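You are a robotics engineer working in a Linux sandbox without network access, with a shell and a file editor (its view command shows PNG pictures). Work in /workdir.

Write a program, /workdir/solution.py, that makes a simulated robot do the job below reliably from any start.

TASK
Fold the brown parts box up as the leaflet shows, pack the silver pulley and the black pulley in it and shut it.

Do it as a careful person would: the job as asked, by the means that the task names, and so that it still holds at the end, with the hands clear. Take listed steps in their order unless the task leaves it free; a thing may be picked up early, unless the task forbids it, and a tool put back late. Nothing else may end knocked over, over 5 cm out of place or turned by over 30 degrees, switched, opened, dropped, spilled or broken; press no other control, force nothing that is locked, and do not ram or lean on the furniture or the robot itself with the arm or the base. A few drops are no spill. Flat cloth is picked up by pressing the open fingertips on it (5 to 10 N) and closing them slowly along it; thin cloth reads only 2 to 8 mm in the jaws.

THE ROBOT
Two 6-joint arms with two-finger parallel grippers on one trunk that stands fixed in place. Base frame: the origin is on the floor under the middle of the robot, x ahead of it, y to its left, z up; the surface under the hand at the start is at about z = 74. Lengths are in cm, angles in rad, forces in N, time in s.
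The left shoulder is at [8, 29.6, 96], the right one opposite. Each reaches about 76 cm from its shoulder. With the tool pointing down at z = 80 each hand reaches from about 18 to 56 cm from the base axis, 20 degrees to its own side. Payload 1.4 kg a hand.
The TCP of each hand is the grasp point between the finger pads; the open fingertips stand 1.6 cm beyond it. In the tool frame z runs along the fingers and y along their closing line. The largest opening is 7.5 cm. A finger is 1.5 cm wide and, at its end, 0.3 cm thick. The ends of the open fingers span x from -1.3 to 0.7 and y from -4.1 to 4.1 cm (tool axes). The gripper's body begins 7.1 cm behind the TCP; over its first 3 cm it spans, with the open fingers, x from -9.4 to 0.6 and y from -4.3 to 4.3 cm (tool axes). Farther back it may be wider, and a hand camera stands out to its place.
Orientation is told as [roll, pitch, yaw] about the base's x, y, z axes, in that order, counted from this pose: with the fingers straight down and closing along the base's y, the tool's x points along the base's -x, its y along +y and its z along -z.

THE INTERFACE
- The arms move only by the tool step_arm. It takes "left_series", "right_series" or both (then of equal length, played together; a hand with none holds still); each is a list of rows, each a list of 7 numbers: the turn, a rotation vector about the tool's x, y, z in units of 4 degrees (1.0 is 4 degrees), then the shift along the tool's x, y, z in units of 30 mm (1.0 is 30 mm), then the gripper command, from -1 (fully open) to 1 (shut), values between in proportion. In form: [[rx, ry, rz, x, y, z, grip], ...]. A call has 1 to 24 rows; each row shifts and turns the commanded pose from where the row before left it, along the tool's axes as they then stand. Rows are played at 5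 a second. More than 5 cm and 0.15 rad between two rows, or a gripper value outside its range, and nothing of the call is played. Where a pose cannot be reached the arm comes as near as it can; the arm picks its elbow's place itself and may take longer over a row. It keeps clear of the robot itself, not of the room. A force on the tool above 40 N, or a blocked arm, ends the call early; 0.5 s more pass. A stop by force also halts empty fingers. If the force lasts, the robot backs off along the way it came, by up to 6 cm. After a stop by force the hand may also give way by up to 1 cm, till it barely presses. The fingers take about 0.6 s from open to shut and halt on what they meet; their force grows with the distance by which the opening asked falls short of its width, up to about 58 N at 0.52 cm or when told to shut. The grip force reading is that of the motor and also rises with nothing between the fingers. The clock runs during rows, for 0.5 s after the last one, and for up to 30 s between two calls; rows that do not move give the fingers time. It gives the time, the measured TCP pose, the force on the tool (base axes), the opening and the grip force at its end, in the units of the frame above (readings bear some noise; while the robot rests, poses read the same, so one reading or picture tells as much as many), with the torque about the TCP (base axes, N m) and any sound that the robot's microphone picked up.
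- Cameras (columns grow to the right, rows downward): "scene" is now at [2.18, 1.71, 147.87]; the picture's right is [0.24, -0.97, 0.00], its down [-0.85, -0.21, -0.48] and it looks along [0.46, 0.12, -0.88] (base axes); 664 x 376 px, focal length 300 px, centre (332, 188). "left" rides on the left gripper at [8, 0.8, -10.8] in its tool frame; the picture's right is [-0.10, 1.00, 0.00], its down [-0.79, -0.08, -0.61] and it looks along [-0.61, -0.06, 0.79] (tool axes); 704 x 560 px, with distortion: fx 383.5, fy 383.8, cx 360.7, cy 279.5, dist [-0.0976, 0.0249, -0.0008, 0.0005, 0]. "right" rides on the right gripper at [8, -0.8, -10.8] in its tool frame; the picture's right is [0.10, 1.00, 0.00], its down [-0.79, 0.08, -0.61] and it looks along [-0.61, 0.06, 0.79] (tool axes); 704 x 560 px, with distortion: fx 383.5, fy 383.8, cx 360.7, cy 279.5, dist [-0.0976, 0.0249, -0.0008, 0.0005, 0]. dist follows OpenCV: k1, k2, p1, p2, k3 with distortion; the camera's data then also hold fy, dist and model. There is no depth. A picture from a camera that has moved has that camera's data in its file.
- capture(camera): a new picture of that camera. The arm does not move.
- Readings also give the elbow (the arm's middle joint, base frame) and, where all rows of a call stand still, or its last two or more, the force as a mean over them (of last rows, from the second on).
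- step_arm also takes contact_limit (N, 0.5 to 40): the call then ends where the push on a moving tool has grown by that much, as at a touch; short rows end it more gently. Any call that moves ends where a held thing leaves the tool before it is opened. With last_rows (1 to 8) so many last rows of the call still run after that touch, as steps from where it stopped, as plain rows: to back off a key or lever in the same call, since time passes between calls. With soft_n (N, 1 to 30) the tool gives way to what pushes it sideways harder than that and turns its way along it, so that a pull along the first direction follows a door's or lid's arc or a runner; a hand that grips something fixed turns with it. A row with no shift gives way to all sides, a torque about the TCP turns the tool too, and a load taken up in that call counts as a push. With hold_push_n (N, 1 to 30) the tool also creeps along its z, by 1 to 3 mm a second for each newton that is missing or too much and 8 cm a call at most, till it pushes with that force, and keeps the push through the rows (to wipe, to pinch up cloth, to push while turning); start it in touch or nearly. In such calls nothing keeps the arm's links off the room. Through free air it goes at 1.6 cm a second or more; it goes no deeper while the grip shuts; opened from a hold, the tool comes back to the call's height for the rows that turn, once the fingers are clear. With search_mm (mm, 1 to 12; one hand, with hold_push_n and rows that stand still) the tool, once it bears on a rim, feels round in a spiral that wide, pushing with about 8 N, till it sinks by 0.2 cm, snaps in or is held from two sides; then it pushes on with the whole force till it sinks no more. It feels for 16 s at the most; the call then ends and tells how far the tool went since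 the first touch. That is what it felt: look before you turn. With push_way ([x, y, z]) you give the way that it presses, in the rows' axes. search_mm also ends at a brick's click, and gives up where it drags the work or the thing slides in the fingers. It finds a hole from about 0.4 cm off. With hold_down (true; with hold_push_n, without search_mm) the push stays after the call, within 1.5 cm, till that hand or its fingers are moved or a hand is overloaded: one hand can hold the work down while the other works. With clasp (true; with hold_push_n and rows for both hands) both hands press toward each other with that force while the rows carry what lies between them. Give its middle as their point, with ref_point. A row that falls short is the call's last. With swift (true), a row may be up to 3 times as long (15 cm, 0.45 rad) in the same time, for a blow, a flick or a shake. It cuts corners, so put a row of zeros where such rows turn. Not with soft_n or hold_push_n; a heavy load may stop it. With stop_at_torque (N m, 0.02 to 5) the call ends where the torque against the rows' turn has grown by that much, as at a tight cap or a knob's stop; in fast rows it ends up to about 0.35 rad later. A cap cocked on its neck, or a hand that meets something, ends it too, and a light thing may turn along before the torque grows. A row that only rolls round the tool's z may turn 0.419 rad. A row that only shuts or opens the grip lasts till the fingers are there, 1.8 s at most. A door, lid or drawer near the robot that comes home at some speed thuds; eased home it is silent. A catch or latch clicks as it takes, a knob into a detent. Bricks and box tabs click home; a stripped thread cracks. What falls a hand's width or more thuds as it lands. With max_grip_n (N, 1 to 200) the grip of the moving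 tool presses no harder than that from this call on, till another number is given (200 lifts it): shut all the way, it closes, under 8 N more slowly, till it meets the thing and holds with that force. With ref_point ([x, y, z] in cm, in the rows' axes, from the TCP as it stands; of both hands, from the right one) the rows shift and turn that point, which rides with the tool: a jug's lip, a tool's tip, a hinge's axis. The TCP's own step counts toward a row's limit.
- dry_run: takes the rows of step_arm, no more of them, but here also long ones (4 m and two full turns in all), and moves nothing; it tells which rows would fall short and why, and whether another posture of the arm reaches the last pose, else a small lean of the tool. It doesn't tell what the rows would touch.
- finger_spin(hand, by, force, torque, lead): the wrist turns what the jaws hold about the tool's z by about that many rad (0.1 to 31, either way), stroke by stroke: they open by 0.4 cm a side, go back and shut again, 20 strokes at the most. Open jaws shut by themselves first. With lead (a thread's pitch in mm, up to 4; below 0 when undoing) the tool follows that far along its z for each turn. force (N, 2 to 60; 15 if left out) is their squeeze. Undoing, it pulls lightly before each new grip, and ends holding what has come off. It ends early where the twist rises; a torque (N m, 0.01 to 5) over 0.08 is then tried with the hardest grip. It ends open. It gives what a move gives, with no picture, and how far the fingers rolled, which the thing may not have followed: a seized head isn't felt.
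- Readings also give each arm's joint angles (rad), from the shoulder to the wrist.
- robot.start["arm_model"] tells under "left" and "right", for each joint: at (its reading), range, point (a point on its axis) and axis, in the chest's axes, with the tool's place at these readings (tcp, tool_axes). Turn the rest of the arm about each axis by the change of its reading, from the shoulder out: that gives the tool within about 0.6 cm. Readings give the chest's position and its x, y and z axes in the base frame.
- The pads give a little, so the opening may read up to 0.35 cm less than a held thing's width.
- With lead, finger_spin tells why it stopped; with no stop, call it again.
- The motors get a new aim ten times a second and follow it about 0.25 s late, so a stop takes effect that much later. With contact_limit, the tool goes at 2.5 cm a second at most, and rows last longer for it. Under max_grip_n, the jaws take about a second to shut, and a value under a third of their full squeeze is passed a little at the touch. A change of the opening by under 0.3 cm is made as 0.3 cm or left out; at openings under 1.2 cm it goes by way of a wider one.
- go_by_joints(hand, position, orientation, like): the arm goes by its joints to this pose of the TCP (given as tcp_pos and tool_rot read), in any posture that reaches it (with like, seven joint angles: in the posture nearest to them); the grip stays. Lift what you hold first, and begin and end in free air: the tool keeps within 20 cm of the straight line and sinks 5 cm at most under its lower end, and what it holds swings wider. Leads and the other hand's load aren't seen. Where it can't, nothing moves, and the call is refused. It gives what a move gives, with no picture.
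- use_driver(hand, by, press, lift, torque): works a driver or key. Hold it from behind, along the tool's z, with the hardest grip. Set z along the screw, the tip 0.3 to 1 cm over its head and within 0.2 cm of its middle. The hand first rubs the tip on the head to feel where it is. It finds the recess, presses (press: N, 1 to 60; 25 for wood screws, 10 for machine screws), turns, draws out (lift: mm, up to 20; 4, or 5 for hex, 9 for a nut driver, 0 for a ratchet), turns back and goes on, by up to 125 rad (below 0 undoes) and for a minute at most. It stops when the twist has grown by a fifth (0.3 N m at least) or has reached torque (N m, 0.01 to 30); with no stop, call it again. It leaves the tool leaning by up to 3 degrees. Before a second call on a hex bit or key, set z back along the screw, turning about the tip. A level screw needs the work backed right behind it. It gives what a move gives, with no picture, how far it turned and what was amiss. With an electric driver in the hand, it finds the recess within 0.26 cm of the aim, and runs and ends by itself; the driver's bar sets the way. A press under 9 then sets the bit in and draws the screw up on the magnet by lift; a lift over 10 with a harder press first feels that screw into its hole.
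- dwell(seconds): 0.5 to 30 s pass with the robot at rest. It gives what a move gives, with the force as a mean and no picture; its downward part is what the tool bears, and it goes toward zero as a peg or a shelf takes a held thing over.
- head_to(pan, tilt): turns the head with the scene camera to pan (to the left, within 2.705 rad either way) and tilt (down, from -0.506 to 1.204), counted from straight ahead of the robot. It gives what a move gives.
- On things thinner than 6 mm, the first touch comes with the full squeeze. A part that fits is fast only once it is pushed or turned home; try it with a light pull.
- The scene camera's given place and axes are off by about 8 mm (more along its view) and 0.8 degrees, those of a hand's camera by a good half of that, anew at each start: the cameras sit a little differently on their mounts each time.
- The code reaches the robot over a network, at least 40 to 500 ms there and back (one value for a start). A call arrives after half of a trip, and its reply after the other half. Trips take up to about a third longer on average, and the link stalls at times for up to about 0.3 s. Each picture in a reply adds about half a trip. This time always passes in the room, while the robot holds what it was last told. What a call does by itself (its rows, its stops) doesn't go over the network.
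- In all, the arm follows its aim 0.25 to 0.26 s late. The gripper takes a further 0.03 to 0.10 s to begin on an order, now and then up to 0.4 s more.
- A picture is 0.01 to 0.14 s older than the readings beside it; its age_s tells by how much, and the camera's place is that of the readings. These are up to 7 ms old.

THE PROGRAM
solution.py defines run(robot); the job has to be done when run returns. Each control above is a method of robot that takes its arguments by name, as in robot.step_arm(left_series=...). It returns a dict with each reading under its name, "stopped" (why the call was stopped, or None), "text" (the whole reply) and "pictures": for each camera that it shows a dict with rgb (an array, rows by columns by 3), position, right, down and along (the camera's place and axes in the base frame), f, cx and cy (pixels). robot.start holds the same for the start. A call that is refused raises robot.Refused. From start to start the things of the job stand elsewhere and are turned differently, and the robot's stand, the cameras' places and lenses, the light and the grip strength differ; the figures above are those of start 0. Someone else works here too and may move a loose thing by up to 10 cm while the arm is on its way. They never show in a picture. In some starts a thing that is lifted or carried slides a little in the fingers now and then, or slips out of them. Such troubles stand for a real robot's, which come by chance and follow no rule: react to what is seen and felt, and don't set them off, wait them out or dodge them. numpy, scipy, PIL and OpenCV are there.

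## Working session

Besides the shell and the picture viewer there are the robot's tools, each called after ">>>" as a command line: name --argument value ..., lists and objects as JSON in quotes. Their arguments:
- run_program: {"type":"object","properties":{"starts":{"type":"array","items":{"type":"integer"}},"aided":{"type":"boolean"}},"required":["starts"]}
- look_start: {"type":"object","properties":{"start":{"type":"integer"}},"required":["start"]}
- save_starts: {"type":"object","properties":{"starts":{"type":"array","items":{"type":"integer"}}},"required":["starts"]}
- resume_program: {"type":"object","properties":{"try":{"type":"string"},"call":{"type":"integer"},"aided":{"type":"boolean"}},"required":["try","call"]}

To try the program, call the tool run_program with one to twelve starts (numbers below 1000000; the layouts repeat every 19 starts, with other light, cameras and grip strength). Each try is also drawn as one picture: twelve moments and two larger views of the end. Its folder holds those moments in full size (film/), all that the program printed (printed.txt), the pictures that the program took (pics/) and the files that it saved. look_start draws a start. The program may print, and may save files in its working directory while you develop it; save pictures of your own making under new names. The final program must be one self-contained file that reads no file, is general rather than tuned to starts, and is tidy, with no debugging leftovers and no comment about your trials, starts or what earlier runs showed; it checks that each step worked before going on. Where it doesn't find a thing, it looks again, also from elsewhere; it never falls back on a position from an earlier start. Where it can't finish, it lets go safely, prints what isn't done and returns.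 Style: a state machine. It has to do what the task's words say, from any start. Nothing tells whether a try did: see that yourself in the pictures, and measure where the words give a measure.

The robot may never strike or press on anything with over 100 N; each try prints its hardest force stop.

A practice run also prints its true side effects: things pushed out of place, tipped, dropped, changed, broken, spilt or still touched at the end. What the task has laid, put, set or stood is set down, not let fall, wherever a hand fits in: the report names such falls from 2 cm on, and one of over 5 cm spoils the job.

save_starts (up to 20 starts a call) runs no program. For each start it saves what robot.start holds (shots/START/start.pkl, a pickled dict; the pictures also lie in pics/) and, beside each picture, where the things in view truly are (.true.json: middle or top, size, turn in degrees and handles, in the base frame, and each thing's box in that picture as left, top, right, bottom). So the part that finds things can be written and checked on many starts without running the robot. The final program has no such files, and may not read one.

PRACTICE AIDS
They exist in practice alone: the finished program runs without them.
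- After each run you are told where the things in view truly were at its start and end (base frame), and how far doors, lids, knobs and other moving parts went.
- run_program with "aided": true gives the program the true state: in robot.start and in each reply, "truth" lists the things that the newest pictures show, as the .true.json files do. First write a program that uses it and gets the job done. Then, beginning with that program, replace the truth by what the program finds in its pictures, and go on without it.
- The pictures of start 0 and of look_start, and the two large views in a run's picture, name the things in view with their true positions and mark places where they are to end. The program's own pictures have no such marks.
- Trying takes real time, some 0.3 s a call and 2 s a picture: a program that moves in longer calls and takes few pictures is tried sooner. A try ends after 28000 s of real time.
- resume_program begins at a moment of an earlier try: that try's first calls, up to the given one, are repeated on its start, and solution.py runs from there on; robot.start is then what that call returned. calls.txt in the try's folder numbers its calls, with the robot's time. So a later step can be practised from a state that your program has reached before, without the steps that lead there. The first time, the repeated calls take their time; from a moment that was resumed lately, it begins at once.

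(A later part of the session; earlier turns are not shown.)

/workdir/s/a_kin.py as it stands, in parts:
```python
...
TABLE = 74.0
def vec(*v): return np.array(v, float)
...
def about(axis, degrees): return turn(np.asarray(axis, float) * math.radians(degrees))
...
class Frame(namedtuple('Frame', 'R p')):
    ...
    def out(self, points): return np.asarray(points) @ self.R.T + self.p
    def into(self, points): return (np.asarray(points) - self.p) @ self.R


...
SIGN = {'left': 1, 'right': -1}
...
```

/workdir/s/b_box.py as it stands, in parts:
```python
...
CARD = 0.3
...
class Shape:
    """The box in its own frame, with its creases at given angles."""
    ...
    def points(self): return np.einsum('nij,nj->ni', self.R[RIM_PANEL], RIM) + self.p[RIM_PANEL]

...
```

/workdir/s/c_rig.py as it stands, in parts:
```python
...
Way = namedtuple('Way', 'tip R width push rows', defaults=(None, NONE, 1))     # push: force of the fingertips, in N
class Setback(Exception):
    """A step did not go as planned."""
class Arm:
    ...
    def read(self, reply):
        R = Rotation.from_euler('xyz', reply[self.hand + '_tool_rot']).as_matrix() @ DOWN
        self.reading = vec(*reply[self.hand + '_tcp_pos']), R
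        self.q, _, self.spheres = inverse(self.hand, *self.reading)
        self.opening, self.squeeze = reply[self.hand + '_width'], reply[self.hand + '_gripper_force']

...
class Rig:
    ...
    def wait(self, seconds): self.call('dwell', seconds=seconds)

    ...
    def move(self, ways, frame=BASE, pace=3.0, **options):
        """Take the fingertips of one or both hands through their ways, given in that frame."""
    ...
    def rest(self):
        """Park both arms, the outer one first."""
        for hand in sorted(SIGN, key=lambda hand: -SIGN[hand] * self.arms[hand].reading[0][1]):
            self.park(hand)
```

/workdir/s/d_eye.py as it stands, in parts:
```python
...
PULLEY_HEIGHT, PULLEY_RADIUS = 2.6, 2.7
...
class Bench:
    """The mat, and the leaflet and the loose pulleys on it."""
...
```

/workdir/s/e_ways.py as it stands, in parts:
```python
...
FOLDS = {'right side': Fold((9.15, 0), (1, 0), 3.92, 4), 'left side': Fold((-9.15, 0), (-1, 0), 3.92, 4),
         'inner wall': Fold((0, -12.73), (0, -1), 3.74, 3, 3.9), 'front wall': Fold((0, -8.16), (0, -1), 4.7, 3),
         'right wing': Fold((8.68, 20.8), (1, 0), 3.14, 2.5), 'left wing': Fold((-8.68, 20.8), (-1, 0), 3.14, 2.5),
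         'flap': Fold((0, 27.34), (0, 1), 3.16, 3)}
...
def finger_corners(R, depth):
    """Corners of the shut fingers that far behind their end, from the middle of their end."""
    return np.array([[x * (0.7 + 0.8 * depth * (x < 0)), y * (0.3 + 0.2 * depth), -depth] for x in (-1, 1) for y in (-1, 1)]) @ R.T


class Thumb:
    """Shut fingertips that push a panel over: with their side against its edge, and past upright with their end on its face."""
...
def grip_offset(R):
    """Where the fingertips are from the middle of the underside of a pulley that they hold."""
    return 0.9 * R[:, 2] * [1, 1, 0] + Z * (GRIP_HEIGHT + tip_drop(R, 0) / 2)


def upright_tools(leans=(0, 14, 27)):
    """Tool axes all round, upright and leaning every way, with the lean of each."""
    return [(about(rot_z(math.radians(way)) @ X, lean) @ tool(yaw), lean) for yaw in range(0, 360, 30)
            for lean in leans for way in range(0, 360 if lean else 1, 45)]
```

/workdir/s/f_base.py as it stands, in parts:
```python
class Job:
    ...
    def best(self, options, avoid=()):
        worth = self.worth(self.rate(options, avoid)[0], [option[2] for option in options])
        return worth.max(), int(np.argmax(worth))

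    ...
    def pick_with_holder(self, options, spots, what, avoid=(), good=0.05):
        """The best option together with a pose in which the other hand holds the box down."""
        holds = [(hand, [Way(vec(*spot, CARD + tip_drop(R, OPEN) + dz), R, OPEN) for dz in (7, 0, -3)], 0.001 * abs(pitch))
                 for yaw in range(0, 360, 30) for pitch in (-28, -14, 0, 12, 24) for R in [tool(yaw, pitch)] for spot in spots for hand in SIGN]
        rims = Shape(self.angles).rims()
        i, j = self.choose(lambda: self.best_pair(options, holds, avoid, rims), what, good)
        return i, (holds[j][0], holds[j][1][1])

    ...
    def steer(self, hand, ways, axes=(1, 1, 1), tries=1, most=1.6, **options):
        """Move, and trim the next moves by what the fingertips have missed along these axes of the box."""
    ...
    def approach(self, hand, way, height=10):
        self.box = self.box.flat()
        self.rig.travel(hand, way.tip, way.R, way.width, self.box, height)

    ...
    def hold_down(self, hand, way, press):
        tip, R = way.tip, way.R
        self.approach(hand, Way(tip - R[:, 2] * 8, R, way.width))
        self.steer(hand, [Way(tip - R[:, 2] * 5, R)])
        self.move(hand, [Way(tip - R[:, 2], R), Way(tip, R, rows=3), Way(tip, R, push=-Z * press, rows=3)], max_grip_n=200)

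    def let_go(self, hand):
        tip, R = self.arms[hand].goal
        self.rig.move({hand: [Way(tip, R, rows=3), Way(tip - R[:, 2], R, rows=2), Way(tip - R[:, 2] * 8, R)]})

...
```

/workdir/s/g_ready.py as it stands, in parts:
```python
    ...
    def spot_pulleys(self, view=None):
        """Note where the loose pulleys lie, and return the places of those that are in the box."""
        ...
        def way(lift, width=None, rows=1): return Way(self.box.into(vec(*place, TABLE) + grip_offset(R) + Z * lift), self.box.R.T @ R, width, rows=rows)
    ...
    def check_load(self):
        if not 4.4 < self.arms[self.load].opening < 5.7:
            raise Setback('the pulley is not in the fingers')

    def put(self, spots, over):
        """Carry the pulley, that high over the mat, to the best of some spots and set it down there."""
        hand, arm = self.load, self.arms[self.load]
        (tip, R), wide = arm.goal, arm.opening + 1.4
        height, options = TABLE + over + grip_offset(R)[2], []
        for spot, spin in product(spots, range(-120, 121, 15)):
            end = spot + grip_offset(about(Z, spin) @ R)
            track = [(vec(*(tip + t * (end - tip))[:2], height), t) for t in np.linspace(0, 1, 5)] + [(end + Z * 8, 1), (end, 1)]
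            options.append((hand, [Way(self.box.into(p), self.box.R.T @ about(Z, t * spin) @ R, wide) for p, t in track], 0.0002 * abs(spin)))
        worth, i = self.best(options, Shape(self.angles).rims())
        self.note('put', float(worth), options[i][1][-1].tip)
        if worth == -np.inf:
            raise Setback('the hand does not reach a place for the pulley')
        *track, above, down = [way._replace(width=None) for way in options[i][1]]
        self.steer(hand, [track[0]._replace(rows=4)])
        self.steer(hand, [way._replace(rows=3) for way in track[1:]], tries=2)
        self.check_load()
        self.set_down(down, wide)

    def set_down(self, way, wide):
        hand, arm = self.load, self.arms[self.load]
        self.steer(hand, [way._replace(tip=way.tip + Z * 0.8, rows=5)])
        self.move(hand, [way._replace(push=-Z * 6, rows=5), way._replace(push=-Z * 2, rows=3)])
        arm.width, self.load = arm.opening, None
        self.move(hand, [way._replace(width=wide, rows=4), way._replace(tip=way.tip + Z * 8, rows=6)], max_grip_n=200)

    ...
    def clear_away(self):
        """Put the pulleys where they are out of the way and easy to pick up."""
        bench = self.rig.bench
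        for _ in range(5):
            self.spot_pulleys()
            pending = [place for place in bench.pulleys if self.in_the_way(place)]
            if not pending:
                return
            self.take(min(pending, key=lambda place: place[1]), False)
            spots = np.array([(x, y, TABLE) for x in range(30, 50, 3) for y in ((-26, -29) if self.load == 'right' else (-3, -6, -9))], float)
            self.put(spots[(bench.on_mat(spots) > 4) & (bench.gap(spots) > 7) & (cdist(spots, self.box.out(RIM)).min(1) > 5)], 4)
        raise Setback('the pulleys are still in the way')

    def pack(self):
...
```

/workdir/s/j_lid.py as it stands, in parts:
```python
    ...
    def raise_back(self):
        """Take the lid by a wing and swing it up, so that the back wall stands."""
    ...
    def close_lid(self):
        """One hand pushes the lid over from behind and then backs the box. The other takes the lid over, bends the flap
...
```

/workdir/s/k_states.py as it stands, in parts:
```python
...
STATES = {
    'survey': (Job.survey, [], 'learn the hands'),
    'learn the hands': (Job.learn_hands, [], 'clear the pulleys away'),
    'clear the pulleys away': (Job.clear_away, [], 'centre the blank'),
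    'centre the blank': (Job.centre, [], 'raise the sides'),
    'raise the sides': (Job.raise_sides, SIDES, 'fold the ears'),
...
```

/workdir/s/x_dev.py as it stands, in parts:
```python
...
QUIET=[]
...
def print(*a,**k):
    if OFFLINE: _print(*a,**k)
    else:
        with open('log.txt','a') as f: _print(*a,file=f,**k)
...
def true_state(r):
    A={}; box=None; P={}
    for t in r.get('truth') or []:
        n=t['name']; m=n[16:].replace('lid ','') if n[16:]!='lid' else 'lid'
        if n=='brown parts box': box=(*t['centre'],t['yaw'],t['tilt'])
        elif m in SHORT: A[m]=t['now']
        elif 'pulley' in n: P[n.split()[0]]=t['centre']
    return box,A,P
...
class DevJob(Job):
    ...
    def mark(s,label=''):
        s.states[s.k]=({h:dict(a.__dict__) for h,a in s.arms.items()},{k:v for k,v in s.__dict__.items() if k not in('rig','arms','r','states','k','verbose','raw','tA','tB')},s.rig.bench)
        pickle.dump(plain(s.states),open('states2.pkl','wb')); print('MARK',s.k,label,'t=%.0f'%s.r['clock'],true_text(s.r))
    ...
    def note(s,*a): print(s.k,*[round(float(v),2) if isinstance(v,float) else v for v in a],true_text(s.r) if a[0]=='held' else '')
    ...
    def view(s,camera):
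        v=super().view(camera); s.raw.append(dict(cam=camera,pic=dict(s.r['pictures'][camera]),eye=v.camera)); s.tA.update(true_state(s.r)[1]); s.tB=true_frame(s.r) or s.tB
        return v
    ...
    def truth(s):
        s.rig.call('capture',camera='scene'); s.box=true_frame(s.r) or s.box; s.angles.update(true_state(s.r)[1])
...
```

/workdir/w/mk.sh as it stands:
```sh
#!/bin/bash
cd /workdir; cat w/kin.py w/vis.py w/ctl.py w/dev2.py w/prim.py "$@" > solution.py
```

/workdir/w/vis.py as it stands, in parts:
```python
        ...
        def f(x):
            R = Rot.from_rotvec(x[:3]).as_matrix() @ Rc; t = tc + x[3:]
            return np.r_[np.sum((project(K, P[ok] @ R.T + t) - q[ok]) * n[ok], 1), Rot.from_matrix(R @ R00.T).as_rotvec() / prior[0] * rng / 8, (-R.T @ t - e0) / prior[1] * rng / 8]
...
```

```bash
cd /workdir; cat > s/t.py <<'E'
def run(robot):
    j=DevJob(robot,'121',769); QUIET[:]='LBE','RBE','LFE','RFE','FW','WT','IW','LS','RS'
    j.load=None; j.home=vec(40,8,0)
    j.rig.rest(); j.truth(); j.rig.bench=Bench(j.view('scene'))
    fold=FOLDS['flap']
    def w(t,a,lift=0,rows=1):
        behind = -CARD - t.lead[0] - (finger_corners(t.R, t.SHORT) @ t.out).max()
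        return t.way(a,lift=lift,aside=behind,rows=rows,push=t.out*(2 if lift==0 and a<110 else 0))
    thumbs = [Thumb(fold, hand, R, along) for R, _ in upright_tools((0, 12, 22)) for along in (-1.5, 0, 1.5) for hand in SIGN]
    options = [(t.hand, [w(t,130,6), w(t,130), w(t,50), w(t,50,6)], 0.1 * abs(t.R[2, 2] + 1)) for t in thumbs]
    i,(holder,hold)=j.pick_with_holder(options,[(0,0),(0,3),(3,0),(-3,0)],'flap',good=0)
    t=thumbs[i]; hand=t.hand
    j.hold_down(holder,hold,15)
    j.approach(hand,w(t,135,6)); j.steer(hand,[w(t,135,rows=4)],max_grip_n=200)
    for stage in np.array_split(np.linspace(110,30,12),4):
        j.steer(hand,[w(t,a) for a in stage]); j.note('held')
    j.rig.wait(8)
    j.move(hand,[w(t,120,rows=4),w(t,120,7)]); j.let_go(holder); j.rig.rest(); j.truth(); j.mark('uncreased')
    j.raise_back(); j.truth(); j.mark('bw')
    j.pack(); j.truth(); j.mark('packed')
    j.close_lid(); j.truth(); j.mark('closed')
E
sh s/mk.sh; cat s/mk.sh
```

```text
#!/bin/bash
cd /workdir; cat s/[a-w]_*.py s/x_dev.py s/t.py > solution.py; python3 -c "import ast;ast.parse(open('solution.py').read())"
```

>>> resume_program --try "121_start6" --call 769 --aided true

```text
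start 6: the program crashed; ended at 2096 s after 54 calls; force stops 0; side effects: silver pulley was let fall 4 cm into its place; picture: runs/126_start6/film.png
truly, at the start (base frame, cm): brown parts box middle [34.8, 3.3, 74.1], turned -19.0 degrees; silver pulley middle [51.8, -10.0, 75.3], turned 134.0 degrees; brown parts box inside top [34.9, 3.5, 74.3], turned -19.0 degrees; black pulley middle [29.3, -18.9, 75.3], turned 109.0 degrees; brown parts box left back ear middle [27.6, 16.4, 74.1], turned to 0.0 degrees (shut 90.0, open 0.0); brown parts box back wall middle [38.1, 12.9, 74.1], turned to -0.0 degrees (shut 90.0, open 0.0); brown parts box left side middle [24.3, 6.9, 74.1], turned to 0.0 degrees (shut 90.0, open 0.0); brown parts box left lid wing middle [31.7, 25.5, 74.1], turned to 0.0 degrees (shut 90.0, open 0.0); brown parts box lid middle [41.2, 22.0, 74.1], turned to 0.0 degrees (shut 90.0, open 0.0); brown parts box inner wall middle [30.1, -10.5, 74.1], turned to 0.0 degrees (shut 90.0, open 0.0); brown parts box right back ear middle [48.6, 9.3, 74.1], turned to 0.0 degrees (shut 90.0, open 0.0); brown parts box left front ear middle [21.0, -2.8, 74.1], turned to 0.0 degrees (shut 90.0, open 0.0); brown parts box wall top middle [30.8, -8.4, 74.1], turned to 0.0 degrees (shut 90.0, open 0.0); brown parts box front wall middle [31.6, -6.3, 74.1], turned to -0.0 degrees (shut 90.0, open 0.0); brown parts box right side middle [45.3, -0.3, 74.1], turned to 0.0 degrees (shut 90.0, open 0.0); brown parts box right lid wing middle [50.9, 19.0, 74.1], turned to 0.0 degrees (shut 90.0, open 0.0)
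truly, at the end (base frame, cm): brown parts box middle [41.7, 0.8, 74.1], turned -3.0 degrees; silver pulley middle [50.1, -11.0, 75.3], turned 102.0 degrees; brown parts box inside top [41.7, 1.0, 74.3], turned -3.0 degrees; black pulley middle [29.3, -18.9, 75.3], turned 109.0 degrees; brown parts box left side middle [32.6, 1.3, 76.1], turned to 91.9 degrees (shut 90.0, open 0.0); brown parts box left back ear middle [35.2, 9.1, 76.0], turned to 88.3 degrees (shut 90.0, open 0.0); brown parts box wall top middle [41.3, -7.0, 78.1], turned to 82.3 degrees (shut 90.0, open 0.0); brown parts box inner wall middle [41.3, -6.6, 76.2], turned to 96.6 degrees (shut 90.0, open 0.0); brown parts box back wall middle [42.2, 10.7, 75.1], turned to 29.5 degrees (shut 90.0, open 0.0); brown parts box left front ear middle [34.6, -6.6, 76.0], turned to 89.5 degrees (shut 90.0, open 0.0); brown parts box front wall middle [41.2, -7.3, 76.1], turned to 89.3 degrees (shut 90.0, open 0.0); brown parts box right back ear middle [48.9, 8.2, 76.0], turned to 93.2 degrees (shut 90.0, open 0.0); brown parts box right side middle [50.7, 0.4, 76.1], turned to 91.9 degrees (shut 90.0, open 0.0); brown parts box left lid wing middle [34.1, 19.0, 81.2], turned to 97.3 degrees (shut 90.0, open 0.0); brown parts box lid middle [42.6, 19.1, 79.8], turned to -0.4 degrees (shut 90.0, open 0.0); brown parts box right lid wing middle [51.0, 18.2, 81.2], turned to 101.4 degrees (shut 90.0, open 0.0)
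truly, parts that move: brown parts box left back ear turns from 90 (shut) to 0 (open) degrees: 0 at the start, 0 to 88.6 on the way, 88.3 at the end; brown parts box back wall turns from 90 (shut) to 0 (open) degrees: -0 at the start, -0 to 67.6 on the way, 29.5 at the end; brown parts box left side turns from 90 (shut) to 0 (open) degrees: 0 at the start, 0 to 91.9 on the way, 91.9 at the end; brown parts box left lid wing turns from 90 (shut) to 0 (open) degrees: 0 at the start, 0 to 100.2 on the way, 97.3 at the end; brown parts box lid turns from 90 (shut) to 0 (open) degrees: 0 at the start, -0.4 to 4.5 on the way, -0.4 at the end; brown parts box inner wall turns from 90 (shut) to 0 (open) degrees: 0 at the start, 0 to 96.6 on the way, 96.6 at the end; brown parts box right back ear turns from 90 (shut) to 0 (open) degrees: 0 at the start, 0 to 93.3 on the way, 93.2 at the end; brown parts box left front ear turns from 90 (shut) to 0 (open) degrees: 0 at the start, 0 to 89.5 on the way, 89.5 at the end
Traceback (most recent call last):
  File "solution.py", line 1843, in run
    j.pack(); j.truth(); j.mark('packed')
    ~~~~~~^^
  File "solution.py", line 1256, in pack
    self.put(sorted(spots, key=lambda spot: -min([np.linalg.norm(spot[:2] - place) for place in packed], default=0))[:2 - len(packed)], 5.3)
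    ~~~~~~~~^^^^^^^^^^^^^^^^^^^^^^^^^^^^^^^^^^^^^^^^^^^^^^^^^^^^^^^^^^^^^^^^^^^^^^^^^^^^^^^^^^^^^^^^^^^^^^^^^^^^^^^^^^^^^^^^^^^^^^^^^^^^^^^^
  File "solution.py", line 1224, in put
    self.check_load()
    ~~~~~~~~~~~~~~~^^
  File "solution.py", line 1206, in check_load
    raise Setback('the pulley is not in the fingers')
<run_path>.Setback: the pulley is not in the fingers
```

```bash
cd /workdir; cat runs/126*/log.txt | cut -c1-220; tail -22 runs/126*/calls.txt | cut -c1-150
```

```text
774 worth flap 0.22 
780 held LW=100 FL=91 B(42.0,0.6,74.1,-5.0,0)
781 held LW=100 FL=80 B(42.0,0.6,74.1,-5.0,0)
782 held LW=100 FL=62 B(42.0,0.6,74.1,-5.0,0)
783 held LW=100 FL=28 B(42.0,0.6,74.1,-5.0,0)
MARK 789 uncreased t=2011 LW=100 RW=101 FL=51 B(42.0,0.6,74.1,-5.0,0)
789 worth the lid 0.14 
789 raise ('left', 'left', 21.5, 8) right [ 0.   -3.    0.37] [ 0.    0.45 -0.89] 
798 held BW=11 LW=97 RW=101 FL=52 B(42.0,0.6,74.1,-5.0,0)
799 held BW=30 LID=4 LW=96 RW=101 FL=52 B(42.0,0.6,74.2,-5.0,0)
800 held BW=48 LID=4 LW=96 RW=101 FL=52 B(42.0,0.6,74.4,-5.0,2)
801 held BW=67 LID=4 LW=96 RW=101 FL=52 B(41.8,0.6,74.4,-4.0,1)
802 held BW=68 LID=4 LW=96 RW=101 FL=52 B(41.8,0.6,74.3,-4.0,1)
  see 806 None [-0.09 -0.09  0.  ] 541/0.44 BW=30 LID=0 BAD LW 102 true 97 BAD RS 88 true 92 BAD RW 98 true 101
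MARK 807 bw t=2060 BW=30 LW=97 RW=101 FL=52 B(41.7,0.6,74.1,-3.0,0)
810 pulleys [array([ 52.5, -10.5]), array([ 29.5, -19. ])] 
810 grasp right [ 52.5 -10.5] [-0.26  0.97  0.  ] 0.22 
812 ring [ 52.35 -10.45] 
815 ring [ 52.25 -10.45] 
818 gripped 5.31 41.0 
818 put 0.22 [-3.7  1.5  0.9] 
   NOTE 820 stopped in row 4 (right hand): the held thing left the tool; the commanded pose is now the measured one
802 2052.3 s dwell
803 2054.3 s step_arm
804 2057.0 s step_arm
805 2059.9 s step_arm
806 2060.1 s capture
807 2063.5 s capture
808 2067.3 s step_arm
809 2071.8 s step_arm
810 2071.9 s capture
811 2077.8 s step_arm
812 2078.0 s capture
813 2079.8 s step_arm
814 2080.9 s step_arm
815 2081.0 s capture
816 2082.8 s step_arm
817 2085.8 s step_arm
818 2087.1 s step_arm
819 2088.7 s step_arm
820 2091.3 s step_arm
821 2092.2 s go_by_joints
822 2094.5 s step_arm
823 2095.6 s step_arm
```

```bash
cd /workdir; cat > s/t.py <<'E'
def run(robot):
    j=DevJob(robot,'126',807); QUIET[:]='LBE','RBE','LFE','RFE','FW','WT','IW','LS','RS'
    j.patience=4
    STATES['pack the pulleys']=(Job.pack,[],None)
    j.run('pack the pulleys')
    j.close_lid(); j.truth(); j.mark('closed')
E
sed -i 's/\[:2 - len(packed)\], 5.3)/[:2 - len(packed)], 5)/' s/g_ready.py; sh s/mk.sh
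```

```text
(no output)
```

>>> resume_program --try "126_start6" --call 807 --aided true

```text
start 6: the program ran to its end; ended at 2584 s after 234 calls; force stops 0; side effects: pk tensioner was dropped, not set down; picture: runs/127_start6/film.png
truly, at the start (base frame, cm): brown parts box middle [34.8, 3.3, 74.1], turned -19.0 degrees; silver pulley middle [51.8, -10.0, 75.3], turned 134.0 degrees; brown parts box inside top [34.9, 3.5, 74.3], turned -19.0 degrees; black pulley middle [29.3, -18.9, 75.3], turned 109.0 degrees; brown parts box left back ear middle [27.6, 16.4, 74.1], turned to 0.0 degrees (shut 90.0, open 0.0); brown parts box back wall middle [38.1, 12.9, 74.1], turned to -0.0 degrees (shut 90.0, open 0.0); brown parts box left side middle [24.3, 6.9, 74.1], turned to 0.0 degrees (shut 90.0, open 0.0); brown parts box left lid wing middle [31.7, 25.5, 74.1], turned to 0.0 degrees (shut 90.0, open 0.0); brown parts box lid middle [41.2, 22.0, 74.1], turned to 0.0 degrees (shut 90.0, open 0.0); brown parts box inner wall middle [30.1, -10.5, 74.1], turned to 0.0 degrees (shut 90.0, open 0.0); brown parts box right back ear middle [48.6, 9.3, 74.1], turned to 0.0 degrees (shut 90.0, open 0.0); brown parts box left front ear middle [21.0, -2.8, 74.1], turned to 0.0 degrees (shut 90.0, open 0.0); brown parts box wall top middle [30.8, -8.4, 74.1], turned to 0.0 degrees (shut 90.0, open 0.0); brown parts box front wall middle [31.6, -6.3, 74.1], turned to -0.0 degrees (shut 90.0, open 0.0); brown parts box right side middle [45.3, -0.3, 74.1], turned to 0.0 degrees (shut 90.0, open 0.0); brown parts box right lid wing middle [50.9, 19.0, 74.1], turned to 0.0 degrees (shut 90.0, open 0.0)
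truly, at the end (base frame, cm): brown parts box middle [23.6, -11.4, 74.1], turned -39.0 degrees; silver pulley middle [25.8, -52.8, 76.7], turned -109.0 degrees; brown parts box inside top [23.7, -11.3, 74.3], turned -39.0 degrees; black pulley middle [19.0, -23.3, 75.3], turned 141.0 degrees; brown parts box lid middle [35.8, 3.9, 75.9], turned to -0.8 degrees (shut 90.0, open 0.0); brown parts box left lid wing middle [29.2, 9.2, 77.3], turned to 97.3 degrees (shut 90.0, open 0.0); brown parts box lid flap middle [40.7, 10.0, 78.4], turned to 70.5 degrees (shut 90.0, open 0.0); brown parts box back wall middle [29.9, -3.5, 74.5], turned to 9.0 degrees (shut 90.0, open 0.0); brown parts box right lid wing middle [42.4, -1.3, 77.3], turned to 101.3 degrees (shut 90.0, open 0.0); brown parts box left back ear middle [23.1, -1.0, 76.0], turned to 88.1 degrees (shut 90.0, open 0.0); brown parts box right back ear middle [33.7, -9.7, 76.0], turned to 93.2 degrees (shut 90.0, open 0.0); brown parts box left side middle [16.5, -5.8, 76.1], turned to 91.9 degrees (shut 90.0, open 0.0); brown parts box right side middle [30.7, -17.1, 76.1], turned to 91.9 degrees (shut 90.0, open 0.0); brown parts box wall top middle [18.7, -17.6, 78.1], turned to 82.2 degrees (shut 90.0, open 0.0); brown parts box inner wall middle [18.9, -17.3, 76.2], turned to 96.7 degrees (shut 90.0, open 0.0); brown parts box front wall middle [18.5, -17.8, 76.1], turned to 89.3 degrees (shut 90.0, open 0.0)
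truly, parts that move: brown parts box left back ear turns from 90 (shut) to 0 (open) degrees: 0 at the start, 0 to 88.6 on the way, 88.1 at the end; brown parts box back wall turns from 90 (shut) to 0 (open) degrees: -0 at the start, -0 to 67.6 on the way, 9 at the end; brown parts box left side turns from 90 (shut) to 0 (open) degrees: 0 at the start, 0 to 91.9 on the way, 91.9 at the end; brown parts box left lid wing turns from 90 (shut) to 0 (open) degrees: 0 at the start, 0 to 100.2 on the way, 97.3 at the end; brown parts box lid turns from 90 (shut) to 0 (open) degrees: 0 at the start, -3.3 to 5.2 on the way, -0.8 at the end; brown parts box inner wall turns from 90 (shut) to 0 (open) degrees: 0 at the start, 0 to 96.7 on the way, 96.7 at the end; brown parts box right back ear turns from 90 (shut) to 0 (open) degrees: 0 at the start, 0 to 93.3 on the way, 93.2 at the end; brown parts box left front ear turns from 90 (shut) to 0 (open) degrees: 0 at the start, 0 to 89.5 on the way, 89.5 at the end
```

```bash
cd /workdir; cat runs/127*/log.txt | cut -c1-220
```

```text
810 pulleys [array([ 52.5, -10.5]), array([ 29.5, -19. ])] 
810 grasp right [ 52.5 -10.5] [-0.26  0.97  0.  ] 0.22 
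812 ring [ 52.4  -10.45] 
815 ring [ 52.3  -10.45] 
818 gripped 5.31 41.5 
818 put 0.22 [-3.7  1.5  0.9] 
827 pulleys [array([38.5,  2.5]), array([ 29.5, -19. ])] 
827 grasp right [ 29.5 -19. ] [-0.26  0.97  0.  ] 0.22 
829 ring [ 28.95 -18.9 ] 
832 ring None 
pack the pulleys: the pulley has moved
MARK 832 setback t=2114 BW=30 LW=97 RW=101 FL=52 B(32.1,17.0,74.1,-33.0,0)
835 search -0.32 0.52 [32.24 16.84 74.04] -33.55 
pack the pulleys: the box has moved
MARK 835 setback t=2121 BW=30 LW=97 RW=101 FL=52 B(32.1,17.0,74.1,-33.0,0)
837 pulleys [array([38.5,  2.5]), array([ 27.5, -10. ])] 
837 grasp right [38.5  2.5] [-0.5   0.87  0.  ] 0.22 
840 ring [38.45  2.25] 
843 ring [38.4   2.25] 
847 gripped 5.33 40.8 
847 put -inf [-3.7  1.5  0.9] 
pack the pulleys: the hand does not reach a place for the pulley
MARK 847 setback t=2141 BW=30 LW=97 FL=52 B(32.1,17.0,74.1,-33.0,0)
  see 853 None [ 0.02 -0.38  0.  ] 637/0.56 BAD FL 45 true 52
854 pulleys [array([38.,  2.]), array([ 27.5, -10. ])] 
854 grasp right [38.  2.] [-0.5   0.87  0.  ] 0.22 
857 ring [37.8  1.7] 
860 ring [37.9  1.7] 
863 gripped 5.33 40.1 
863 put -inf [-3.7  1.5  0.9] 
pack the pulleys: the hand does not reach a place for the pulley
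MARK 863 setback t=2170 BW=30 LW=97 FL=52 B(32.1,17.0,74.1,-33.0,0)
  see 869 None [ 0.   -0.42  0.  ] 650/0.56 BAD FL 45 true 52 BAD LBE 84 true 88 BAD BW 34 true 30
870 pulleys [array([37.5,  0.5]), array([ 27.5, -10. ])] 
870 grasp right [37.5  0.5] [-0.5   0.87  0.  ] 0.22 
873 ring [37.4  1.1] 
876 ring [37.25  1.05] 
880 gripped 5.33 40.3 
880 put -inf [-3.7  1.5  0.9] 
pack the pulleys: the hand does not reach a place for the pulley
MARK 880 setback t=2202 BW=30 LW=97 FL=52 B(32.1,17.0,74.1,-33.0,0)
880 relocate the lid -inf [38.  5.  0.] -0.01 
880 drag 1 False 0.22 {'left': array([0. , 0. , 0.3])} 
MARK 891 dragged t=2230 BW=28 LW=97 RW=101 FL=52 B(37.5,6.8,74.1,-17.0,0)
891 drag 1 False 0.22 {'left': array([0. , 0. , 0.3])} 
  see 899 None [-0.08 -0.23  0.  ] 718/0.51 BAD FL 45 true 52 BAD RW 96 true 101
MARK 899 dragged t=2248 BW=28 LW=97 RW=101 FL=52 B(38.0,5.8,74.1,-15.0,0)
899 drag 1 False 0.22 {'left': array([0. , 0. , 0.3])} 
MARK 907 dragged t=2266 BW=28 LW=97 RW=101 FL=52 B(38.0,5.7,74.1,-15.0,0)
907 drag 1 False 0.22 {'left': array([0. , 0. , 0.3])} 
  see 915 None [-0.11 -0.26  0.  ] 715/0.49 BAD FL 46 true 52 BAD LW 101 true 97 BAD RW 96 true 101
MARK 915 dragged t=2284 BW=28 LW=97 RW=101 FL=52 B(38.0,5.7,74.1,-15.0,0)
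915 drag 1 False 0.22 {'left': array([0. , 0. , 0.3])} 
  see 923 None [-0.11 -0.23  0.  ] 715/0.49 BAD FL 45 true 52 BAD RW 96 true 101
MARK 923 dragged t=2302 BW=28 LW=97 RW=101 FL=52 B(38.0,5.6,74.1,-15.0,0)
923 relocate the lid -0.52 [38.  5.  0.] 0.02 
923 drag 1 False 0.22 {'left': array([0. , 0. , 0.3])} 
  see 931 None [-0.11 -0.26  0.  ] 715/0.50 BAD FL 45 true 52 BAD LW 101 true 97 BAD RW 96 true 101
MARK 931 dragged t=2321 BW=28 LW=97 RW=101 FL=52 B(38.0,5.6,74.1,-15.0,0)
931 drag 1 False 0.22 {'left': array([0. , 0. , 0.3])} 
  see 939 None [-0.11 -0.26  0.  ] 714/0.49 BAD FL 45 true 52 BAD LW 101 true 97 BAD RW 96 true 101
MARK 939 dragged t=2339 BW=28 LW=97 RW=101 FL=52 B(38.0,5.6,74.1,-15.0,0)
939 drag 1 False 0.22 {'left': array([0. , 0. , 0.3])} 
  see 947 None [-0.11 -0.26  0.  ] 716/0.50 BAD FL 45 true 52 BAD LW 101 true 97 BAD RW 96 true 101
MARK 947 dragged t=2357 BW=28 LW=97 RW=101 FL=52 B(38.0,5.6,74.1,-15.0,0)
947 drag 1 False 0.22 {'left': array([0. , 0. , 0.3])} 
MARK 955 dragged t=2375 BW=28 LW=97 RW=101 FL=52 B(38.0,5.6,74.1,-15.0,0)
955 drag 1 False 0.22 {'left': array([0. , 0. , 0.3])} 
MARK 963 dragged t=2393 BW=28 LW=97 RW=101 FL=52 B(38.0,5.6,74.1,-15.0,0)
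963 relocate the lid -0.51 [38.  5.  0.] 0.02 
963 drag 1 False 0.22 {'left': array([0. , 0. , 0.3])} 
  see 971 None [-0.11 -0.27  0.  ] 715/0.50 BAD FL 46 true 52 BAD LW 101 true 97 BAD RW 96 true 101
MARK 971 dragged t=2411 BW=28 LW=97 RW=101 FL=52 B(38.0,5.6,74.1,-15.0,0)
971 drag 1 False 0.22 {'left': array([0. , 0. , 0.3])} 
  see 979 None [-0.12 -0.24  0.  ] 715/0.49 BAD FL 45 true 52 BAD LW 101 true 97 BAD RW 96 true 101
MARK 979 dragged t=2429 BW=28 LW=97 RW=101 FL=52 B(38.0,5.6,74.1,-15.0,0)
979 drag 1 False 0.22 {'left': array([0. , 0. , 0.3])} 
  see 987 None [-0.13 -0.23  0.  ] 715/0.49 BAD FL 45 true 52 BAD LW 101 true 97 BAD RW 95 true 101
MARK 987 dragged t=2447 BW=28 LW=97 RW=101 FL=52 B(38.0,5.6,74.1,-15.0,0)
987 drag 1 False 0.22 {'left': array([0. , 0. , 0.3])} 
  see 995 None [-0.12 -0.2   0.  ] 714/0.50 BAD FL 45 true 52 BAD LW 101 true 97 BAD RW 96 true 101
MARK 995 dragged t=2465 BW=28 LW=97 RW=101 FL=52 B(38.0,5.5,74.1,-15.0,0)
995 drag 1 False 0.22 {'left': array([0. , 0. , 0.3])} 
  see 1003 None [-0.12 -0.24  0.  ] 717/0.50 BAD FL 45 true 52 BAD LW 101 true 97 BAD RW 96 true 101
MARK 1003 dragged t=2483 BW=28 LW=97 RW=101 FL=52 B(38.0,5.5,74.1,-15.0,0)
1003 worth the lid -0.49 
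1003 close ('left', -30, 45, 2) ('right', 180, 10, -3) 
1006 held BW=38 LW=97 RW=101 FL=57 B(37.1,3.5,74.1,-16.0,0)
1007 held BW=38 LW=97 RW=101 FL=57 B(35.8,0.0,74.8,-18.0,5)
1008 held BW=54 LID=5 LW=97 RW=101 FL=57 B(35.4,-1.4,74.3,-20.0,1)
1009 held BW=55 LID=5 LW=97 RW=101 FL=57 B(33.0,-5.0,74.4,-24.0,1)
1010 held BW=47 LID=4 LW=97 RW=101 FL=57 B(30.1,-9.7,74.1,-28.0,0)
1011 held BW=35 LW=97 RW=101 FL=57 B(27.5,-13.5,74.1,-30.0,0)
1012 held BW=27 LW=97 RW=101 FL=57 B(26.4,-15.1,74.1,-30.0,0)
   NOTE 1013 heard: thud
MARK 1014 hover t=2507 BW=27 LW=97 RW=101 FL=57 B(26.4,-15.1,74.1,-30.0,0)
MARK 1018 backed t=2514 BW=27 LW=97 RW=101 FL=57 B(26.4,-15.1,74.1,-30.0,0)
1019 held BW=27 LW=97 RW=101 FL=57 B(26.4,-15.1,74.1,-30.0,0)
1020 held BW=27 LW=97 RW=101 FL=57 B(26.4,-15.1,74.2,-30.0,0)
1021 held BW=27 LW=97 RW=101 FL=57 B(26.7,-14.5,74.5,-30.0,3)
1022 held BW=27 LW=97 RW=101 FL=61 B(27.2,-12.9,74.5,-29.0,2)
1023 held BW=27 LW=97 RW=101 FL=63 B(24.8,-11.0,74.4,-36.0,2)
1024 held BW=27 LW=97 RW=101 FL=64 B(24.7,-11.0,74.5,-36.0,3)
1025 held BW=27 LW=97 RW=101 FL=66 B(24.7,-11.0,74.5,-36.0,3)
1026 held BW=27 LW=97 RW=101 FL=67 B(24.7,-10.9,74.6,-36.0,3)
1027 held BW=27 LW=97 RW=101 FL=67 B(24.3,-10.9,74.8,-37.0,5)
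1028 held BW=26 LW=97 RW=101 FL=68 B(24.1,-10.9,74.8,-37.0,5)
1029 held BW=24 LW=97 RW=101 FL=69 B(24.0,-10.9,74.8,-38.0,5)
MARK 1029 tucked t=2527 BW=24 LW=97 RW=101 FL=69 B(24.0,-10.9,74.8,-38.0,5)
1030 held BW=19 LID=-3 LW=97 RW=101 FL=69 B(23.8,-11.2,74.8,-38.0,5)
1031 held BW=6 LW=97 RW=101 FL=75 B(23.6,-11.4,74.8,-38.0,5)
MARK 1033 pressed t=2548 BW=5 LW=97 RW=101 FL=70 B(23.6,-11.4,74.8,-38.0,5)
1036 held BW=9 LW=97 RW=101 FL=70 B(23.6,-11.4,74.1,-39.0,0)
1038 held BW=9 LW=97 RW=101 FL=70 B(23.6,-11.4,74.1,-39.0,0)
1040 held BW=9 LW=97 RW=101 FL=70 B(23.6,-11.4,74.1,-39.0,0)
MARK 1041 closed t=2584 BW=9 LW=97 RW=101 FL=70 B(23.6,-11.4,74.1,-39.0,0)
```

```bash
cd /workdir; ls runs/127*/pics | head -30 | tr '\n' ' '; sed -n '826,836p' runs/127*/calls.txt | cut -c1-150; ls runs/127*/film
```

```text
1005_scene.json 1005_scene.png 1013_scene.json 1013_scene.png 1021_scene.json 1021_scene.png 1029_scene.json 1029_scene.png 1037_scene.json 1037_scene.png 1045_scene.json 1045_scene.png 1053_scene.json 1053_scene.png 1061_scene.json 1061_scene.png 1069_scene.json 1069_scene.png 1077_scene.json 1077_scene.png 1085_scene.json 1085_scene.png 1118_scene.json 1118_scene.png 1120_scene.json 1120_scene.png 1122_scene.json 1122_scene.png 1123_scene.json 1123_scene.png 826 2105.8 s step_arm
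827 2105.9 s capture
828 2110.7 s step_arm
829 2110.9 s capture
830 2112.7 s step_arm
831 2113.8 s step_arm
832 2113.9 s capture
833 2117.0 s step_arm
834 2121.4 s step_arm
835 2121.8 s capture
836 2122.7 s capture
00_1957s.png
01_2106s.png
02_2123s.png
03_2154s.png
04_2230s.png
05_2285s.png
06_2321s.png
07_2375s.png
08_2429s.png
09_2483s.png
10_2573s.png
11_2584s.png
```

```bash
cd /workdir; ls runs/127*/pics/*.png | sed 's/.*\///' | sort -n | head -12 | tr '\n' ' '; python3 - <<'E'
import cv2,glob,numpy as np
fs=sorted(glob.glob('/workdir/runs/127*/pics/*.png'),key=lambda f:int(f.split('/')[-1].split('_')[0]))
ims=[cv2.resize(cv2.imread(f),(560,400)) for f in fs[3:9]]
cv2.imwrite('/workdir/w/a.png',np.vstack([np.hstack(ims[:3]),np.hstack(ims[3:6])])); print([f.split('/')[-1] for f in fs[3:9]])
E
```

```text
889_scene.png 892_scene.png 894_right.png 897_right.png 909_scene.png 911_right.png 914_right.png 917_scene.png 918_scene.png 919_scene.png 922_right.png 925_right.png ['897_right.png', '909_scene.png', '911_right.png', '914_right.png', '917_scene.png', '918_scene.png']
```

View /workdir/w/a.png

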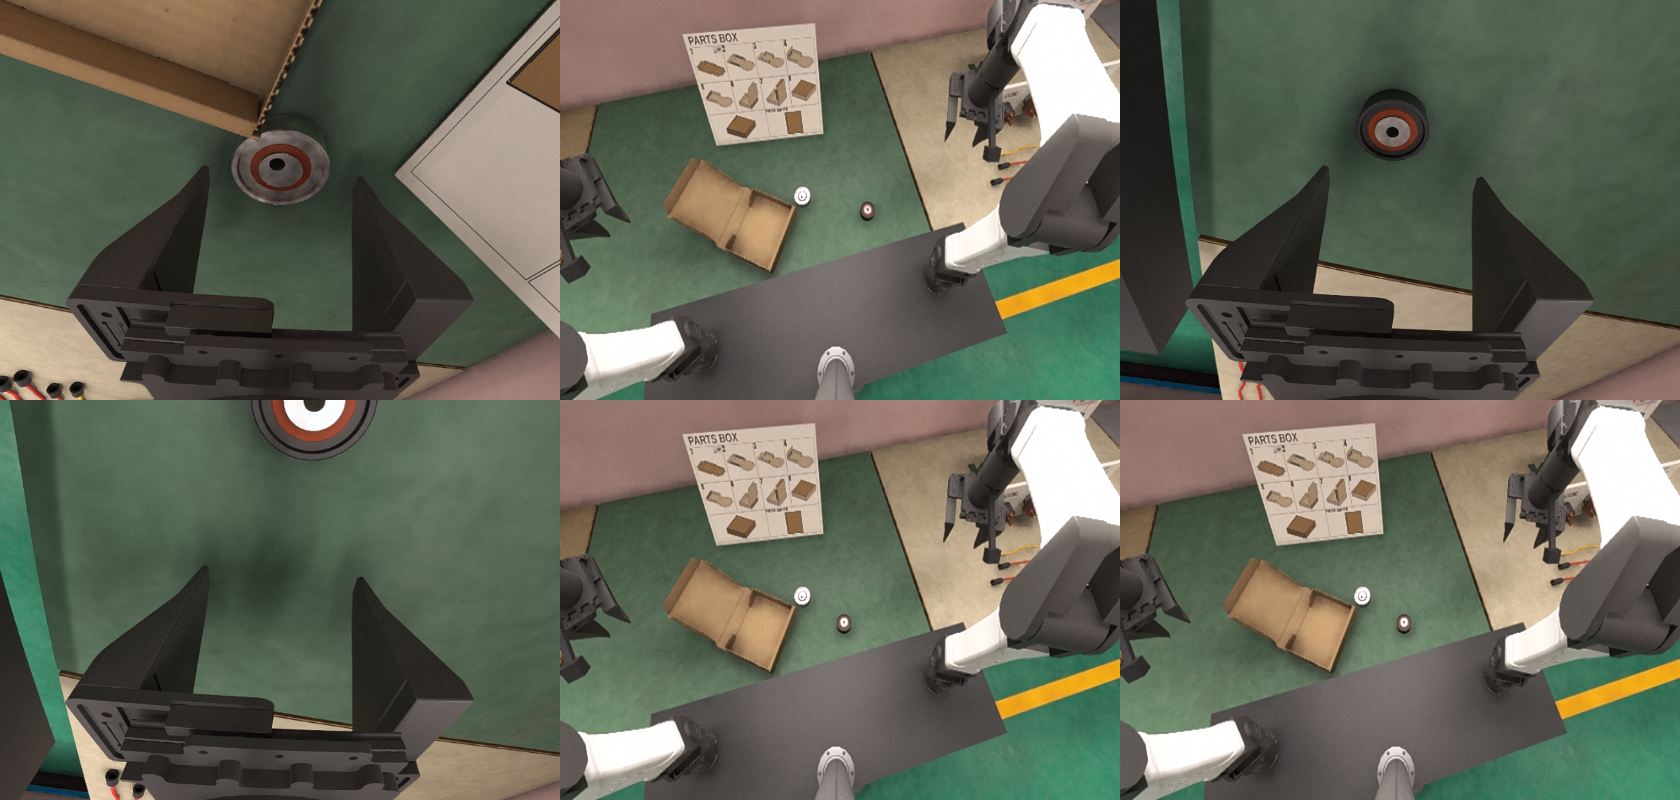

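```bash
cd /workdir; python3 - <<'E'
import re
p='/workdir/s/g_ready.py'; s=open(p).read()
a=s.index('    def put(self, spots, over):'); b=s.index('    def set_down(')
s=s[:a]+'''    def put(self, spots):
        """Carry the pulley to the best of some spots, as low as what lies between allows, and set it down there."""
        hand, arm, rims = self.load, self.arms[self.load], Shape(self.angles).rims()
        (tip, R), wide = arm.goal, arm.opening + 1.4
        tops = np.r_[self.box.out(Shape(self.angles).points()), [vec(*place, TABLE + PULLEY_HEIGHT) for place in self.rig.bench.pulleys + [(0, 0)]]]
        options = []
        for spot, spin in product(spots, range(-120, 121, 15)):
            end, shares = spot + grip_offset(about(Z, spin) @ R), np.linspace(0, 1, 7)
            line = tip + np.outer(shares, end - tip)
            near = cdist(line[:, :2], tops[:, :2]) < 6 + np.linalg.norm(line[1] - line[0])
            line[:, 2] = np.clip(np.where(near, tops[:, 2], TABLE).max(1), TABLE, TABLE + 4.2) + 2 + grip_offset(R)[2]
            track = [*zip(line, shares), (end + Z * 8, 1), (end, 1)]
            options.append((hand, [Way(self.box.into(p), self.box.R.T @ about(Z, t * spin) @ R, wide) for p, t in track], 0.0002 * abs(spin)))
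        worth, i = self.best(options, rims)
        self.note('put', float(worth), options[i][1][-1].tip)
        if worth == -np.inf:
            raise Setback('the hand does not reach a place for the pulley')
        *track, above, down = [way._replace(width=None) for way in options[i][1]]
        for stage in (track[:1], track[1:3], track[3:5], track[5:]):
            self.steer(hand, [way._replace(rows=3) for way in stage], axes=Z)
            self.check_load()
        self.steer(hand, track[-1:], tries=2)
        self.set_down(down, wide)

'''+s[b:]
s=s.replace(".min(1) > 5)], 4)",".min(1) > 5)])").replace("[:2 - len(packed)], 5)","[:2 - len(packed)])")
open(p,'w').write(s)
E
cat > s/t.py <<'E'
def run(robot):
    j=DevJob(robot,'126',807); QUIET[:]='LBE','RBE','LFE','RFE','FW','WT','IW','LS','RS'
    j.patience=4
    STATES['pack the pulleys']=(Job.pack,[],None)
    j.run('pack the pulleys')
    if len(j.spot_pulleys())<2: return
    j.truth(); j.mark('packed'); print(true_state(j.r)[2])
    j.close_lid(); j.truth(); j.mark('closed')
E
sh s/mk.sh
```

```text
(no output)
```

>>> resume_program --try "126_start6" --call 807 --aided true

```text
start 6: the program ran to its end; ended at 2260 s after 89 calls; force stops 0; side effects: pk box lid is still touched; picture: runs/128_start6/film.png
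truly, at the start (base frame, cm): brown parts box middle [34.8, 3.3, 74.1], turned -19.0 degrees; silver pulley middle [51.8, -10.0, 75.3], turned 134.0 degrees; brown parts box inside top [34.9, 3.5, 74.3], turned -19.0 degrees; black pulley middle [29.3, -18.9, 75.3], turned 109.0 degrees; brown parts box left back ear middle [27.6, 16.4, 74.1], turned to 0.0 degrees (shut 90.0, open 0.0); brown parts box back wall middle [38.1, 12.9, 74.1], turned to -0.0 degrees (shut 90.0, open 0.0); brown parts box left side middle [24.3, 6.9, 74.1], turned to 0.0 degrees (shut 90.0, open 0.0); brown parts box left lid wing middle [31.7, 25.5, 74.1], turned to 0.0 degrees (shut 90.0, open 0.0); brown parts box lid middle [41.2, 22.0, 74.1], turned to 0.0 degrees (shut 90.0, open 0.0); brown parts box inner wall middle [30.1, -10.5, 74.1], turned to 0.0 degrees (shut 90.0, open 0.0); brown parts box right back ear middle [48.6, 9.3, 74.1], turned to 0.0 degrees (shut 90.0, open 0.0); brown parts box left front ear middle [21.0, -2.8, 74.1], turned to 0.0 degrees (shut 90.0, open 0.0); brown parts box wall top middle [30.8, -8.4, 74.1], turned to 0.0 degrees (shut 90.0, open 0.0); brown parts box front wall middle [31.6, -6.3, 74.1], turned to -0.0 degrees (shut 90.0, open 0.0); brown parts box right side middle [45.3, -0.3, 74.1], turned to 0.0 degrees (shut 90.0, open 0.0); brown parts box right lid wing middle [50.9, 19.0, 74.1], turned to 0.0 degrees (shut 90.0, open 0.0)
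truly, at the end (base frame, cm): brown parts box middle [41.8, 0.6, 74.1], turned -3.0 degrees; silver pulley middle [38.2, 1.9, 75.6], turned 147.0 degrees; brown parts box inside top [41.8, 0.8, 74.3], turned -3.0 degrees; black pulley middle [45.2, 1.9, 75.6], turned -175.0 degrees; brown parts box lid flap middle [41.6, -3.3, 87.0], turned to 71.0 degrees (shut 90.0, open 0.0); brown parts box left lid wing middle [33.4, 3.1, 81.9], turned to 97.3 degrees (shut 90.0, open 0.0); brown parts box lid middle [42.0, 3.8, 82.8], turned to 64.3 degrees (shut 90.0, open 0.0); brown parts box wall top middle [41.5, -7.2, 78.1], turned to 82.3 degrees (shut 90.0, open 0.0); brown parts box back wall middle [42.2, 9.2, 76.1], turned to 75.8 degrees (shut 90.0, open 0.0); brown parts box left back ear middle [35.3, 8.8, 76.0], turned to 88.9 degrees (shut 90.0, open 0.0); brown parts box left front ear middle [34.8, -6.9, 76.0], turned to 89.5 degrees (shut 90.0, open 0.0); brown parts box left side middle [32.7, 1.0, 76.1], turned to 91.9 degrees (shut 90.0, open 0.0); brown parts box inner wall middle [41.5, -6.9, 76.2], turned to 96.6 degrees (shut 90.0, open 0.0); brown parts box front wall middle [41.4, -7.6, 76.1], turned to 89.3 degrees (shut 90.0, open 0.0); brown parts box right lid wing middle [50.3, 2.3, 81.9], turned to 100.5 degrees (shut 90.0, open 0.0); brown parts box right back ear middle [49.0, 8.1, 76.0], turned to 89.3 degrees (shut 90.0, open 0.0)
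truly, parts that move: brown parts box left back ear turns from 90 (shut) to 0 (open) degrees: 0 at the start, 0 to 90.8 on the way, 88.9 at the end; brown parts box back wall turns from 90 (shut) to 0 (open) degrees: -0 at the start, -0 to 90.7 on the way, 75.8 at the end; brown parts box left side turns from 90 (shut) to 0 (open) degrees: 0 at the start, 0 to 91.9 on the way, 91.9 at the end; brown parts box left lid wing turns from 90 (shut) to 0 (open) degrees: 0 at the start, 0 to 97.3 on the way, 97.3 at the end; brown parts box lid turns from 90 (shut) to 0 (open) degrees: 0 at the start, -0.4 to 84.4 on the way, 64.3 at the end; brown parts box inner wall turns from 90 (shut) to 0 (open) degrees: 0 at the start, 0 to 96.6 on the way, 96.6 at the end; brown parts box right back ear turns from 90 (shut) to 0 (open) degrees: 0 at the start, 0 to 93.2 on the way, 89.3 at the end; brown parts box left front ear turns from 90 (shut) to 0 (open) degrees: 0 at the start, 0 to 89.5 on the way, 89.5 at the end
```

```bash
cd /workdir; cat runs/128*/log.txt | cut -c1-200 | head -90
```

```text
810 pulleys [array([ 52.5, -10.5]), array([ 29.5, -19. ])] 
810 grasp right [ 52.5 -10.5] [-0.26  0.97  0.  ] 0.22 
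812 ring [ 52.5 -10.4] 
815 ring [ 52.3  -10.45] 
818 gripped 5.31 41.2 
818 put 0.22 [-3.7  1.5  0.9] 
830 pulleys [array([38.5,  2. ]), array([ 29.5, -19. ])] 
830 grasp right [ 29.5 -19. ] [-0.26  0.97  0.  ] 0.22 
832 ring [ 28.75 -18.9 ] 
834 ring None 
pack the pulleys: the pulley has moved
MARK 834 setback t=2116 BW=30 LW=97 FL=52 B(41.7,0.6,74.1,-3.0,0)
838 pulleys [array([38.5,  2. ]), array([ 27.5, -10. ])] 
838 grasp right [ 27.5 -10. ] [-0.5  -0.87  0.  ] 0.22 
840 ring [ 27.4 -10.4] 
842 ring [ 27.2 -10.4] 
845 gripped 4.91 39.7 
845 put 0.2 [3.7 1.5 0.9] 
857 pulleys [array([38.,  2.]), array([44.5,  2. ])] 
MARK 857 > None t=2159 BW=30 LW=97 RW=101 FL=52 B(41.7,0.6,74.1,-3.0,0)
858 pulleys [array([38.,  2.]), array([44.5,  2. ])] 
MARK 859 packed t=2159 BW=30 LW=97 RW=101 FL=52 B(41.7,0.6,74.1,-3.0,0)
{'silver': [38.1, 1.9, 75.6], 'black': [45.1, 1.8, 75.6]}
859 relocate the lid 0.02 [39.73  0.57 -3.16] 0.03 
859 worth the lid 0.02 
859 close ('left', 0, 55, 5) ('right', 0, -10, -3) 
862 held BW=41 LW=97 RW=101 FL=52 B(41.7,0.6,74.1,-3.0,0)
863 held BW=56 LID=4 LW=97 RW=101 FL=52 B(41.7,0.6,74.1,-3.0,0)
864 held BW=73 LID=8 LW=97 RW=101 FL=52 B(41.7,0.6,74.1,-3.0,0)
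865 held BW=89 LID=8 LW=97 RW=101 FL=52 B(41.7,0.6,74.1,-3.0,0)
866 held BW=91 LID=23 LW=97 RW=101 FL=52 B(41.7,0.6,74.1,-3.0,0)
867 held BW=91 LID=40 LW=97 RW=101 FL=52 B(41.7,0.6,74.1,-3.0,0)
868 held BW=91 LID=58 LW=97 RW=101 FL=52 B(41.7,0.6,74.1,-3.0,0)
MARK 869 hover t=2183 BW=91 LID=58 LW=97 RW=101 FL=52 B(41.7,0.6,74.1,-3.0,0)
MARK 873 backed t=2189 BW=91 LID=63 LW=97 RW=101 FL=52 B(41.7,0.6,74.1,-3.0,0)
874 held BW=91 LID=65 LW=97 RW=101 FL=56 B(41.7,0.6,74.1,-3.0,0)
875 held BW=90 LID=64 LW=97 RW=101 FL=76 B(41.7,0.6,74.1,-3.0,0)
876 held BW=91 LID=64 LW=97 RW=101 FL=107 B(41.7,0.6,74.1,-3.0,0)
877 held BW=87 LID=68 LW=97 RW=101 FL=110 B(41.8,0.5,74.1,-3.0,0)
878 held BW=85 LID=70 LW=97 RW=101 FL=110 B(41.8,0.5,74.1,-3.0,0)
879 held BW=84 LID=73 LW=97 RW=101 FL=110 B(41.8,0.4,74.1,-3.0,0)
880 held BW=84 LID=76 LW=97 RW=101 FL=110 B(41.8,0.4,74.1,-3.0,0)
881 held BW=84 LID=78 LW=97 RW=101 FL=110 B(41.8,0.4,74.1,-3.0,0)
882 held BW=85 LID=80 LW=97 RW=101 FL=110 B(41.8,0.4,74.1,-3.0,0)
883 held BW=85 LID=82 LW=97 RW=101 FL=110 B(41.8,0.4,74.1,-3.0,0)
884 held BW=86 LID=84 LW=97 RW=100 FL=110 B(41.8,0.4,74.1,-3.0,0)
MARK 884 tucked t=2203 BW=86 LID=84 LW=97 RW=100 FL=110 B(41.8,0.4,74.1,-3.0,0)
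885 held BW=86 LID=83 LW=97 RW=100 FL=110 B(41.8,0.4,74.1,-3.0,0)
886 held BW=85 LID=80 LW=97 RW=100 FL=111 B(41.8,0.4,74.1,-3.0,0)
MARK 888 pressed t=2224 BW=85 LID=80 LW=97 RW=100 FL=111 B(41.8,0.6,74.1,-3.0,0)
891 held BW=76 LID=64 LW=97 RW=100 FL=71 B(41.8,0.6,74.1,-3.0,0)
893 held BW=76 LID=64 LW=97 RW=100 FL=71 B(41.8,0.6,74.1,-3.0,0)
895 held BW=76 LID=64 LW=97 RW=100 FL=71 B(41.8,0.6,74.1,-3.0,0)
MARK 896 closed t=2259 BW=76 LID=64 LW=97 RW=100 FL=71 B(41.8,0.6,74.1,-3.0,0)
```

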